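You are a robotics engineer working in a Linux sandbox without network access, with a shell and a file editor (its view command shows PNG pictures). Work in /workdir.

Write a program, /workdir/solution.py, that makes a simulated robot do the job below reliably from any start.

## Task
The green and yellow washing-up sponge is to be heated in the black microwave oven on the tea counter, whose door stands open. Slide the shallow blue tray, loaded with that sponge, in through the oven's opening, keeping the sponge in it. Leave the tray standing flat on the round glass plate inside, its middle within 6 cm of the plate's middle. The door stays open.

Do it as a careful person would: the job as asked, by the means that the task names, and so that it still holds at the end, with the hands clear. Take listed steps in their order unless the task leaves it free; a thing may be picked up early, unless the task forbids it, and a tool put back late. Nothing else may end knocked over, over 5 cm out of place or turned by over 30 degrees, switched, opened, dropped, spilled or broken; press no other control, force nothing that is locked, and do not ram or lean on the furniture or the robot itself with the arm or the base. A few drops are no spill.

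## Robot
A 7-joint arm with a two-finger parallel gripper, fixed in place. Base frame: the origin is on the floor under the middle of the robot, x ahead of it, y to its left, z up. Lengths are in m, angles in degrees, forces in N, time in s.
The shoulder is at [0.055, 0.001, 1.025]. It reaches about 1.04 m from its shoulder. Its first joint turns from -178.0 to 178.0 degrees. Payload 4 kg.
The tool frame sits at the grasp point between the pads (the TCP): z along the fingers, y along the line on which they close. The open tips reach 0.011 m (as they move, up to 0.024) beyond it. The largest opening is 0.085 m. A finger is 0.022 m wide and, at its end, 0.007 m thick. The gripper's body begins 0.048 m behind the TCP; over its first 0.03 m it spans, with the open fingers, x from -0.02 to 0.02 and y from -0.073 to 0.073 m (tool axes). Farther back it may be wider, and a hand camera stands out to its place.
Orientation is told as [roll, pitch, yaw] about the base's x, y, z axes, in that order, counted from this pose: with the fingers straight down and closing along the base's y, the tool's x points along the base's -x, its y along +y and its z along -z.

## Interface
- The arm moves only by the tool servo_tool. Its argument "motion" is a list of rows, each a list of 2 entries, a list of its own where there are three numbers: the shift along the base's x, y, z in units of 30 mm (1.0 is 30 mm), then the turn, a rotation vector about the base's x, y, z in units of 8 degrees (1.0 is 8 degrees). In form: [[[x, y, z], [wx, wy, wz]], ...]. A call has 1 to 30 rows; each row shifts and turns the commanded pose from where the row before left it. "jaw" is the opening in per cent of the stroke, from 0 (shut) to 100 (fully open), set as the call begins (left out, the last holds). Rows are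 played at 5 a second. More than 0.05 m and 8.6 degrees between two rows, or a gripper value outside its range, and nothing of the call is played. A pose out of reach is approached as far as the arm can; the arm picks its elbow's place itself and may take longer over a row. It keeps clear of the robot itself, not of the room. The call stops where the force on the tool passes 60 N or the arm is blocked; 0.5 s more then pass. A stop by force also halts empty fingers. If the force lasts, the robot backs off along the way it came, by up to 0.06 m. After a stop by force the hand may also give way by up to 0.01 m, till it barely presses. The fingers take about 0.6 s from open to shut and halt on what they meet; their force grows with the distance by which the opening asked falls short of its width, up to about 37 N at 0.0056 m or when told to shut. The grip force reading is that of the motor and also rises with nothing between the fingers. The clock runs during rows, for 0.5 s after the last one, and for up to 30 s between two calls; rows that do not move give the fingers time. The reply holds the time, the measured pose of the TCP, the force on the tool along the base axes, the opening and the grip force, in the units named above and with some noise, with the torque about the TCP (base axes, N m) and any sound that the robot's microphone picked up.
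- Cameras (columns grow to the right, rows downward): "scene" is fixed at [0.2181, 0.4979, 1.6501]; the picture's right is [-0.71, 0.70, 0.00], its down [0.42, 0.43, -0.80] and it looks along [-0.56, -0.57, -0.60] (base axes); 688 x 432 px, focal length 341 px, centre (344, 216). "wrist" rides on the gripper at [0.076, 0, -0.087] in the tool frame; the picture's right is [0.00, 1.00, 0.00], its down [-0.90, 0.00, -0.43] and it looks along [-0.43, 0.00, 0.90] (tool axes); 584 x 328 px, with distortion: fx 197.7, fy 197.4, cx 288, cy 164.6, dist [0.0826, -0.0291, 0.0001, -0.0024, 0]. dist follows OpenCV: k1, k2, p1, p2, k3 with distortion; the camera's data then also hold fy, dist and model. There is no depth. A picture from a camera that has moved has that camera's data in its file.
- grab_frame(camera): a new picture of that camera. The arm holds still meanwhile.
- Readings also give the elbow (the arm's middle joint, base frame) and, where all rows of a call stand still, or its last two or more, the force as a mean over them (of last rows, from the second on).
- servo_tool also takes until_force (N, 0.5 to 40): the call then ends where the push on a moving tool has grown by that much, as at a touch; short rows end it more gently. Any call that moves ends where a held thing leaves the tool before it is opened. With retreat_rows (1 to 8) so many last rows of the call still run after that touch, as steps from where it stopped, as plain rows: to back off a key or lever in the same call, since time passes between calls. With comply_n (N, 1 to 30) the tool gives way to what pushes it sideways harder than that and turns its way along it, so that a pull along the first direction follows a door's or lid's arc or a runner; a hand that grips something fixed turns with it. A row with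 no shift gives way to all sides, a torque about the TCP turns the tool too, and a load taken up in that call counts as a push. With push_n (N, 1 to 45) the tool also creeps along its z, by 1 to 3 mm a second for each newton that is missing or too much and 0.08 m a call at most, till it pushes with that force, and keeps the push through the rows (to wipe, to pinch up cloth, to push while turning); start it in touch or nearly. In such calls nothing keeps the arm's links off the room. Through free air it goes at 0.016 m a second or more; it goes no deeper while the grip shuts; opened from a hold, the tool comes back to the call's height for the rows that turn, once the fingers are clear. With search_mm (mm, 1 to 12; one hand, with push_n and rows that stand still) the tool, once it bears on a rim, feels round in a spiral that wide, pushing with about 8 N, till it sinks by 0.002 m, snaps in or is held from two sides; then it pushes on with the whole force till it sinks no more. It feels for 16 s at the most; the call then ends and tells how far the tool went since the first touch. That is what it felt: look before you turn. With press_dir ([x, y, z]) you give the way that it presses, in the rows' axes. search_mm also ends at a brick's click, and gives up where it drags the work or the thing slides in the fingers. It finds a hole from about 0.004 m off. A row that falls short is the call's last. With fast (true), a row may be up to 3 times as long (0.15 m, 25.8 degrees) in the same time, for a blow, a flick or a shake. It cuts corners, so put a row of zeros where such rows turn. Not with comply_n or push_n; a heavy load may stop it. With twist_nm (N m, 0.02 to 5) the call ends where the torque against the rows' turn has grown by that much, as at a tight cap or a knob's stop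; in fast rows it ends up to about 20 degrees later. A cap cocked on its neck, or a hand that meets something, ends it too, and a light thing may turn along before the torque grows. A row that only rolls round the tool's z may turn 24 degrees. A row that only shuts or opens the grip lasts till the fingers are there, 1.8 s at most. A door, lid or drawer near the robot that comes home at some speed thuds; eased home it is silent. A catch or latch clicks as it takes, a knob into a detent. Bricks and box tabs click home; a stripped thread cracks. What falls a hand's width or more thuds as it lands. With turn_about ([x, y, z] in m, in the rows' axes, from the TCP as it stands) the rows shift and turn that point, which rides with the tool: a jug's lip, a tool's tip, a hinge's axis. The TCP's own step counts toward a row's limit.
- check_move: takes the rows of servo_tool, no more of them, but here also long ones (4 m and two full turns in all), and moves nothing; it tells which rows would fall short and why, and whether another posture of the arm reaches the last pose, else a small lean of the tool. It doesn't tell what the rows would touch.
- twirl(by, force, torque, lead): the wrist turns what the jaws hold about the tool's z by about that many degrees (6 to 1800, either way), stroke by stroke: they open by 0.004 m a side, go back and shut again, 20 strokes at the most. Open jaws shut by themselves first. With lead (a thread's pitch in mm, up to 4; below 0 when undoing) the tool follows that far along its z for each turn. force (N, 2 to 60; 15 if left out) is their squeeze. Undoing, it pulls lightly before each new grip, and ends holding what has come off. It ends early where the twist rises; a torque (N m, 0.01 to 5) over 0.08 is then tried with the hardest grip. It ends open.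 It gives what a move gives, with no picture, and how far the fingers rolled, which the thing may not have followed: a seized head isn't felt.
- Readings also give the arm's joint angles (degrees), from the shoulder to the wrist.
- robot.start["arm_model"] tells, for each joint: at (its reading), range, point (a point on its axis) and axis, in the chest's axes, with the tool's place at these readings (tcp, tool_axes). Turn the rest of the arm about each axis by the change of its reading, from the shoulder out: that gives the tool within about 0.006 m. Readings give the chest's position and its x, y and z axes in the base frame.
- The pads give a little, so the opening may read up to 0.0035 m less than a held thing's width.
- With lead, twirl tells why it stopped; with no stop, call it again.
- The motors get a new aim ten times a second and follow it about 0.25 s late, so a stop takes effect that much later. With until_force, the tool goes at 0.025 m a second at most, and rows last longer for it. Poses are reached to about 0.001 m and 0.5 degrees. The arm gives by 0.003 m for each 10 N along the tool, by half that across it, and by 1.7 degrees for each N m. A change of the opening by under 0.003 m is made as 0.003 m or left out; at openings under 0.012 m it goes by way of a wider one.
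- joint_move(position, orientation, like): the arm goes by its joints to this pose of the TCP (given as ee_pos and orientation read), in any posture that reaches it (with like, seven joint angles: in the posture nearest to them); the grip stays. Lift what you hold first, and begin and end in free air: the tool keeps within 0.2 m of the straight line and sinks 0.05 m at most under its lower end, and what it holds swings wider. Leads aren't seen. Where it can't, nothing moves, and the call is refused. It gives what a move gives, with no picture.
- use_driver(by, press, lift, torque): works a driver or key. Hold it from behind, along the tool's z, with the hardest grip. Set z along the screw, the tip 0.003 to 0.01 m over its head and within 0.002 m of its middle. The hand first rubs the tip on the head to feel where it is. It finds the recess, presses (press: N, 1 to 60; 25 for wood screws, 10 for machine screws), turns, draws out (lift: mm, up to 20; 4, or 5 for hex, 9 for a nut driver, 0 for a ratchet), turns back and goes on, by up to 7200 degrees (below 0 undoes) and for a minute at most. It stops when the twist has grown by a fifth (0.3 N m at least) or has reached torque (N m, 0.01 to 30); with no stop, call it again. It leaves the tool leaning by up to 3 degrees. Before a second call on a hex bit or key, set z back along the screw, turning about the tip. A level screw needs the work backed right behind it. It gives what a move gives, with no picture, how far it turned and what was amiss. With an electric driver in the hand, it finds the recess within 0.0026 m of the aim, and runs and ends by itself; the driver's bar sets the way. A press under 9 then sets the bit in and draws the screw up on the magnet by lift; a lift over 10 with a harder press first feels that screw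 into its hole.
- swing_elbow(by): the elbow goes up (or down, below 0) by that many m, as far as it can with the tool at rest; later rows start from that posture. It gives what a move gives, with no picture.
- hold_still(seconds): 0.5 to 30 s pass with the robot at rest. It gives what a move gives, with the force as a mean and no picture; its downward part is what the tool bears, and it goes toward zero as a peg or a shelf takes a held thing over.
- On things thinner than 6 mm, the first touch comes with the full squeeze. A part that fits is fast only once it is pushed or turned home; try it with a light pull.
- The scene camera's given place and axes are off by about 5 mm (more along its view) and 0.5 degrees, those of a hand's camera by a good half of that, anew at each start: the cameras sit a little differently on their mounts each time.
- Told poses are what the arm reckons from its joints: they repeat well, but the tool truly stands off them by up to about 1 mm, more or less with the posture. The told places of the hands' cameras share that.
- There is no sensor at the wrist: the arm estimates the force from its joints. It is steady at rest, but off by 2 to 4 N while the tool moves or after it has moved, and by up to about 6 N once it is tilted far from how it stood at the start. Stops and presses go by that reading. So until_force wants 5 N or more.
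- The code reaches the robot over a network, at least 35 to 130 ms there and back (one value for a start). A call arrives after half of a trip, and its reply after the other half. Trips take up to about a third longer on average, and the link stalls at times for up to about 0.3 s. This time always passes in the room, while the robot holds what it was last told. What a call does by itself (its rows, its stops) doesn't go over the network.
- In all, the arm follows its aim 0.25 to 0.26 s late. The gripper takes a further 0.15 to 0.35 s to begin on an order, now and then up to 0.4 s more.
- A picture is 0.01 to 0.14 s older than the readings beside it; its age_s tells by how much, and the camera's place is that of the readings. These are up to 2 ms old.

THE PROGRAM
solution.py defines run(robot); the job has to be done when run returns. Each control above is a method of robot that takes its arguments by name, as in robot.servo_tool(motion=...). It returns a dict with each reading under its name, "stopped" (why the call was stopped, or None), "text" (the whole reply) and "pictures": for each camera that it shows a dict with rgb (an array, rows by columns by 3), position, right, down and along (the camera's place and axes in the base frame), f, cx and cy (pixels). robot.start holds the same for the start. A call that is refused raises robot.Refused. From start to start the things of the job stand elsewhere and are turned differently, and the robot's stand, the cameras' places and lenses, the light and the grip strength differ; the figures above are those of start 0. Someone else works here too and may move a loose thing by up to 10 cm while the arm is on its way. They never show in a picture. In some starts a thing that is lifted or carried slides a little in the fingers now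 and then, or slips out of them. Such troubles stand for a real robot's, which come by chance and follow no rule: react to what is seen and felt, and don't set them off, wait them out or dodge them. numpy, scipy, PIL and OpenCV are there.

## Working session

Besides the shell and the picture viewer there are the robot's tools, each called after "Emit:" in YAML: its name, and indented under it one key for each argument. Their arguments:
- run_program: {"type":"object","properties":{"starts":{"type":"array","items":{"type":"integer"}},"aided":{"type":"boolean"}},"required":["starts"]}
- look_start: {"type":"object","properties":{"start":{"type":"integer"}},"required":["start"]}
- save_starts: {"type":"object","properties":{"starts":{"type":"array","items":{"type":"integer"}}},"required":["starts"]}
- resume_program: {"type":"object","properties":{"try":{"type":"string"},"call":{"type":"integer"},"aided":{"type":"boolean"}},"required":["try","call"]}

Start 0 reads:
t: 0.0
ee_pos: [-0.0238, -0.3754, 1.1112]
orientation: [0.1, 0.0, 0.0]
force: [0.0, 0.0, 0.0]
ft_torque: [0.0, 0.0, 0.0]
gripper_width: 0.0853
grasp_force: 0.1
joint angles: [-102.7, 9.8, 0.2, 83.6, 0.0, 86.7, -77.1]
elbow: [0.0389, -0.0689, 1.4391]
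chest position: [0.0001, 0.0, 1.0247]
chest axes: [[1.0, 0.0, 0.0], [0.0, 1.0, 0.0], [0.0, 0.0, 1.0]]
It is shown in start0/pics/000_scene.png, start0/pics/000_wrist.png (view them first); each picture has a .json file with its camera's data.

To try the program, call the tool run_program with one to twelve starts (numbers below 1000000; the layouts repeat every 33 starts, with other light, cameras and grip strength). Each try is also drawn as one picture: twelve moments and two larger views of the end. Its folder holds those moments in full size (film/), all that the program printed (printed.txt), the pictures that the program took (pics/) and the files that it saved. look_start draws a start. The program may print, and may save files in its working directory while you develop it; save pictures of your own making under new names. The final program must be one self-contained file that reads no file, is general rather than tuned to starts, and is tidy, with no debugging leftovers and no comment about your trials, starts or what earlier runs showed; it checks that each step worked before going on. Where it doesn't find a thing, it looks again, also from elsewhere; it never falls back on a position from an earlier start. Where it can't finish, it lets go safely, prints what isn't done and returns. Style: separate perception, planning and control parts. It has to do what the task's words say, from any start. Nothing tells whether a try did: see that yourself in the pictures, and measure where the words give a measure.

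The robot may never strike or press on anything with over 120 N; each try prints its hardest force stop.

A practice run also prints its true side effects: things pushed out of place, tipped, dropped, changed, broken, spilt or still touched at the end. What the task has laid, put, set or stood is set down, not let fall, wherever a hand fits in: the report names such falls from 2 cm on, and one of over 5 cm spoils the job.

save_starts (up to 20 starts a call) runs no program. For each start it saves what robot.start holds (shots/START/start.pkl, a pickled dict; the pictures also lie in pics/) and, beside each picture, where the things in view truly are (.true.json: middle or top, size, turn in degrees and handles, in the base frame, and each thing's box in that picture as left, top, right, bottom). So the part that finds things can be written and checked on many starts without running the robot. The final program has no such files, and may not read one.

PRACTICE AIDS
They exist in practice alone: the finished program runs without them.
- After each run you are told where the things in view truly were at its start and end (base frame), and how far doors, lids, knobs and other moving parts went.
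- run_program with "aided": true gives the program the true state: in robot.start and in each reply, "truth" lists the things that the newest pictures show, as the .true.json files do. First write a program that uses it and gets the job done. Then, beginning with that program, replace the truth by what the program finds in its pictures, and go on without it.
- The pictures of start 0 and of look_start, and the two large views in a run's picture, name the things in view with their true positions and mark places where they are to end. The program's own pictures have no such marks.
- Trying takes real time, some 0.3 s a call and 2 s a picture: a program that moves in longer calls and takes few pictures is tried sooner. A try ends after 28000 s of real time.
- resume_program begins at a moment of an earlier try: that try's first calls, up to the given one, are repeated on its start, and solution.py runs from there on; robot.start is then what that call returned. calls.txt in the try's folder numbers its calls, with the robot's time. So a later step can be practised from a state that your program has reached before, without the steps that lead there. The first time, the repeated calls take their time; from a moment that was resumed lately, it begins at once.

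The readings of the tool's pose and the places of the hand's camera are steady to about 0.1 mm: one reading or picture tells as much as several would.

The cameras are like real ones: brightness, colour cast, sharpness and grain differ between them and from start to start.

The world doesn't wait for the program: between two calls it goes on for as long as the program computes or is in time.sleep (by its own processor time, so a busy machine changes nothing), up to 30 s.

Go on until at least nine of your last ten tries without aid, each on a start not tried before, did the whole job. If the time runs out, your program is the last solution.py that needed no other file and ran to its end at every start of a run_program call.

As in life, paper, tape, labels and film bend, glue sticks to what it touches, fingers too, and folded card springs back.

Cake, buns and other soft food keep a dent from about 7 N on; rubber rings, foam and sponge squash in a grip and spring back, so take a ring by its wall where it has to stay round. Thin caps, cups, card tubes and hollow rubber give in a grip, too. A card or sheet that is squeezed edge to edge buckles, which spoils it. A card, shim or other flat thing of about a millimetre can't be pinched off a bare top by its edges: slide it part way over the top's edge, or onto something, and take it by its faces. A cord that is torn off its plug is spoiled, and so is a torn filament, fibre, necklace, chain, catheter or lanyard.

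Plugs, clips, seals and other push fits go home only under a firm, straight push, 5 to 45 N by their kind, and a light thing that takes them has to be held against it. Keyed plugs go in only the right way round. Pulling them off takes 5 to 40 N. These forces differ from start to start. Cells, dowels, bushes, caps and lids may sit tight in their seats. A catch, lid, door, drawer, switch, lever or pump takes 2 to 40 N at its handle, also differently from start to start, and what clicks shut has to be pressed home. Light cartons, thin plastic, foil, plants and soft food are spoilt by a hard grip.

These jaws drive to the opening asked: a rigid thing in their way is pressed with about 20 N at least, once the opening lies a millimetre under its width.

```bash
cd /workdir; ls -laR . | head -50; cat start0/pics/*.json; nproc; python3 -c "import cv2,scipy,numpy;print(cv2.__version__,scipy.__version__,numpy.__version__)"; pip list 2>/dev/null
```

```text
.:
total 16
drwxr-xr-x  4 agent agent 4096 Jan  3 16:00 .
drwxr-xr-x 22 root  root  4096 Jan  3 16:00 ..
drwxr-xr-x  2 agent agent 4096 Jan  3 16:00 pics
drwxr-xr-x  3 agent agent 4096 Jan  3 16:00 start0

./pics:
total 8
drwxr-xr-x 2 agent agent 4096 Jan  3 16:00 .
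drwxr-xr-x 4 agent agent 4096 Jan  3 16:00 ..

./start0:
total 12
drwxr-xr-x 3 agent agent 4096 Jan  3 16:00 .
drwxr-xr-x 4 agent agent 4096 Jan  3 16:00 ..
drwxr-xr-x 2 agent agent 4096 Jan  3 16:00 pics

./start0/pics:
total 684
drwxr-xr-x 2 agent agent   4096 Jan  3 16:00 .
drwxr-xr-x 3 agent agent   4096 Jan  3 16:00 ..
-rw-r--r-- 1 agent agent    196 Jan  1  1970 000_scene.json
-rw-r--r-- 1 agent agent 458102 Jan  1  1970 000_scene.png
-rw-r--r-- 1 agent agent    274 Jan  1  1970 000_wrist.json
-rw-r--r-- 1 agent agent 224961 Jan  1  1970 000_wrist.png
{"position": [0.2181, 0.4979, 1.6501], "right": [-0.7132, 0.7009, 0.0], "down": [0.4225, 0.43, -0.7979], "along": [-0.5592, -0.5691, -0.6028], "f": 340.7, "cx": 344.0, "cy": 216.0, "age_s": 0.089}{"position": [-0.101, -0.3757, 1.197], "right": [-0.0004, 1.0, 0.0008], "down": [0.9019, 0.0001, 0.4321], "along": [0.4321, 0.0009, -0.9019], "f": 197.7, "cx": 288.0, "cy": 164.6, "fy": 197.4, "dist": [0.0826, -0.0291, 0.0001, -0.0024, 0], "model": "radial", "age_s": 0.085}2
4.12.0 1.16.1 2.3.5
```

View /workdir/start0/pics/000_scene.png

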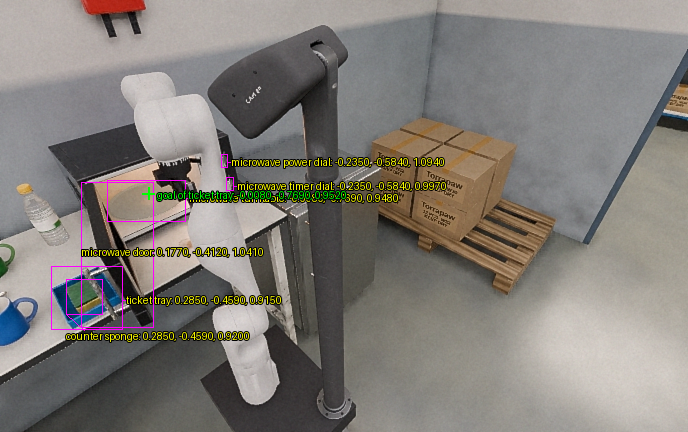

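View /workdir/start0/pics/000_wrist.png

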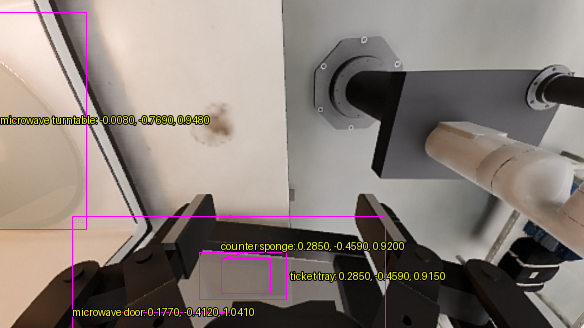

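Emit:
save_starts:
  starts: [0,1,2,3,4,5,6,7,8,9,10,11,12,13,14,15,16,17,18,19]

```text
shots/0: start.pkl, pics/000_scene.true.json, pics/000_wrist.true.json
shots/1: start.pkl, pics/000_scene.true.json, pics/000_wrist.true.json
shots/2: start.pkl, pics/000_scene.true.json, pics/000_wrist.true.json
shots/3: start.pkl, pics/000_scene.true.json, pics/000_wrist.true.json
shots/4: start.pkl, pics/000_scene.true.json, pics/000_wrist.true.json
shots/5: start.pkl, pics/000_scene.true.json, pics/000_wrist.true.json
shots/6: start.pkl, pics/000_scene.true.json, pics/000_wrist.true.json
shots/7: start.pkl, pics/000_scene.true.json, pics/000_wrist.true.json
shots/8: start.pkl, pics/000_scene.true.json, pics/000_wrist.true.json
shots/9: start.pkl, pics/000_scene.true.json, pics/000_wrist.true.json
shots/10: start.pkl, pics/000_scene.true.json, pics/000_wrist.true.json
shots/11: start.pkl, pics/000_scene.true.json, pics/000_wrist.true.json
shots/12: start.pkl, pics/000_scene.true.json, pics/000_wrist.true.json
shots/13: start.pkl, pics/000_scene.true.json, pics/000_wrist.true.json
shots/14: start.pkl, pics/000_scene.true.json, pics/000_wrist.true.json
shots/15: start.pkl, pics/000_scene.true.json, pics/000_wrist.true.json
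shots/16: start.pkl, pics/000_scene.true.json, pics/000_wrist.true.json
shots/17: start.pkl, pics/000_scene.true.json, pics/000_wrist.true.json
shots/18: start.pkl, pics/000_scene.true.json, pics/000_wrist.true.json
shots/19: start.pkl, pics/000_scene.true.json, pics/000_wrist.true.json
```

```bash
cd /workdir; ls -R shots/0; cat shots/0/pics/000_scene.true.json; echo; cat shots/0/pics/000_wrist.true.json; python3 -c "
import pickle
d=pickle.load(open('shots/0/start.pkl','rb'))
for k,v in d.items():
    if k!='pictures': print(k,':',v)
for k,v in d['pictures'].items(): print(k,{a:b for a,b in v.items() if a!='rgb'})
"
```

```text
shots/0:
pics
start.pkl

shots/0/pics:
000_scene.json
000_scene.png
000_scene.true.json
000_wrist.json
000_wrist.png
000_wrist.true.json
{"time_s": 0.0, "things": [{"name": "ticket tray", "centre": [0.285, -0.459, 0.915], "size": [0.16, 0.12, 0.03], "yaw": -88.0, "tilt": 0, "foot_top_z": [0.9, 0.93], "box": [51, 266, 122, 329]}, {"name": "microwave plate", "top": [-0.008, -0.769, 0.952], "size": [0.197, 0.197], "yaw": -178.0}, {"name": "microwave door", "centre": [0.177, -0.412, 1.041], "handles": [[0.249, -0.275, 1.041]], "moves": "turns", "axis": [0.0, 0.0, -1.0], "pivot": [0.167, -0.584, 1.035], "now": 100.0, "shut_open": [0.0, 100.0], "box": [81, 182, 153, 327]}, {"name": "microwave power dial", "centre": [-0.235, -0.584, 1.094], "handles": [[-0.235, -0.584, 1.094]], "moves": "turns", "axis": [0.03, -1.0, 0.0], "pivot": [-0.235, -0.597, 1.094], "now": 180.0, "shut_open": [0.0, 180.0], "box": [221, 154, 227, 167]}, {"name": "microwave timer dial", "centre": [-0.235, -0.584, 0.997], "handles": [[-0.235, -0.584, 0.997]], "moves": "turns", "axis": [0.03, -1.0, 0.0], "pivot": [-0.235, -0.597, 0.997], "now": -0.0, "shut_open": [0.0, 300.0], "box":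 [226, 177, 233, 190]}, {"name": "counter sponge", "centre": [0.285, -0.459, 0.92], "corners": [[0.316, -0.503, 0.907], [0.313, -0.413, 0.907], [0.253, -0.415, 0.907], [0.256, -0.505, 0.933]], "top_z": 0.935, "box": [66, 279, 102, 314]}, {"name": "microwave turntable", "centre": [-0.008, -0.769, 0.948], "moves": "turns", "axis": [0.0, 0.0, 1.0], "pivot": [-0.008, -0.769, 0.94], "now": 0.0, "shut_open": [0.0, 90.0], "box": [107, 180, 185, 221]}]}
{"time_s": 0.0, "things": [{"name": "ticket tray", "centre": [0.285, -0.459, 0.915], "size": [0.16, 0.12, 0.03], "yaw": -88.0, "tilt": 0, "foot_top_z": [0.9, 0.93], "box": [199, 252, 286, 299]}, {"name": "microwave plate", "top": [-0.008, -0.769, 0.952], "size": [0.197, 0.197], "yaw": -178.0}, {"name": "microwave door", "centre": [0.177, -0.412, 1.041], "handles": [[0.249, -0.275, 1.041]], "moves": "turns", "axis": [0.0, 0.0, -1.0], "pivot": [0.167, -0.584, 1.035], "now": 100.0, "shut_open": [0.0, 100.0], "box": [72, 216, 385, 405]}, {"name": "microwave power dial", "centre": [-0.235, -0.584, 1.094], "handles": [[-0.235, -0.584, 1.094]], "moves": "turns", "axis": [0.03, -1.0, 0.0], "pivot": [-0.235, -0.597, 1.094], "now": 180.0, "shut_open": [0.0, 180.0]}, {"name": "microwave timer dial", "centre": [-0.235, -0.584, 0.997], "handles": [[-0.235, -0.584, 0.997]], "moves": "turns", "axis": [0.03, -1.0, 0.0], "pivot": [-0.235, -0.597, 0.997], "now": -0.0, "shut_open": [0.0, 300.0]}, {"name": "counter sponge", "centre": [0.285, -0.459, 0.92], "corners": [[0.316, -0.503, 0.907], [0.313, -0.413, 0.907], [0.253, -0.415, 0.907], [0.256, -0.505, 0.933]], "top_z": 0.935, "box": [221, 258, 270, 293]}, {"name": "microwave turntable", "centre": [-0.008, -0.769, 0.948], "moves": "turns", "axis": [0.0, 0.0, 1.0], "pivot": [-0.008, -0.769, 0.94],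 "now": 0.0, "shut_open": [0.0, 90.0], "box": [-49, 12, 86, 229]}]}stopped : None
text : t: 0.0
ee_pos: [-0.0238, -0.3754, 1.1112]
orientation: [0.1, 0.0, 0.0]
force: [0.0, 0.0, 0.0]
ft_torque: [0.0, 0.0, 0.0]
gripper_width: 0.0853
grasp_force: 0.1
joint angles: [-102.7, 9.8, 0.2, 83.6, 0.0, 86.7, -77.1]
elbow: [0.0389, -0.0689, 1.4391]
chest position: [0.0001, 0.0, 1.0247]
chest axes: [[1.0, 0.0, 0.0], [0.0, 1.0, 0.0], [0.0, 0.0, 1.0]]
t : 0.0
ee_pos : [-0.0238, -0.3754, 1.1112]
orientation : [0.1, 0.0, 0.0]
force : [0.0, 0.0, 0.0]
ft_torque : [0.0, 0.0, 0.0]
gripper_width : 0.0853
grasp_force : 0.1
joint angles : [-102.7, 9.8, 0.2, 83.6, 0.0, 86.7, -77.1]
elbow : [0.0389, -0.0689, 1.4391]
chest position : [0.0001, 0.0, 1.0247]
chest axes : [[1.0, 0.0, 0.0], [0.0, 1.0, 0.0], [0.0, 0.0, 1.0]]
arm_model : {'at': [-102.68, 9.78, 0.15, 83.62, -0.03, 86.75, -77.14], 'range': [[-175.0, 175.0], [-126.0, 126.0], [-175.0, 175.0], [2.0, 145.0], [-175.0, 175.0], [-117.0, 117.0], [-175.0, 175.0]], 'point': [[0.06, 0.0, -0.1284], [0.0548, 0.0012, 0.0], [0.0407, -0.0323, 0.2073], [0.0391, -0.0685, 0.4146], [-0.0009, -0.2728, 0.4023], [-0.0243, -0.376, 0.396], [-0.024, -0.3756, 0.2286]], 'axis': [[0.0, 0.0, 1.0], [0.9756, -0.2196, 0.0], [0.0373, 0.1657, -0.9855], [0.975, -0.2222, -0.0005], [0.2218, 0.9733, 0.0592], [0.975, -0.2222, 0.0], [-0.0005, -0.0024, 1.0]], 'slides': [False, False, False, False, False, False, False], 'tcp': [-0.0239, -0.3753, 0.0865], 'tool_axes': [[-1.0, -0.0004, -0.0006], [-0.0004, 1.0, 0.0024], [0.0005, 0.0024, -1.0]]}
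scene {'position': array([0.2181, 0.4979, 1.6501]), 'right': array([-0.7132,  0.7009,  0.    ]), 'down': array([ 0.4225,  0.43  , -0.7979]), 'along': array([-0.5592, -0.5691, -0.6028]), 'f': 340.7, 'cx': 344.0, 'cy': 216.0, 'age_s': 0.089}
wrist {'position': array([-0.101 , -0.3757,  1.197 ]), 'right': array([-4.e-04,  1.e+00,  8.e-04]), 'down': array([9.019e-01, 1.000e-04, 4.321e-01]), 'along': array([ 4.321e-01,  9.000e-04, -9.019e-01]), 'f': 197.7, 'cx': 288.0, 'cy': 164.6, 'fy': 197.4, 'dist': array([ 0.0826, -0.0291,  0.0001, -0.0024,  0.    ]), 'model': 'radial', 'age_s': 0.085}
```

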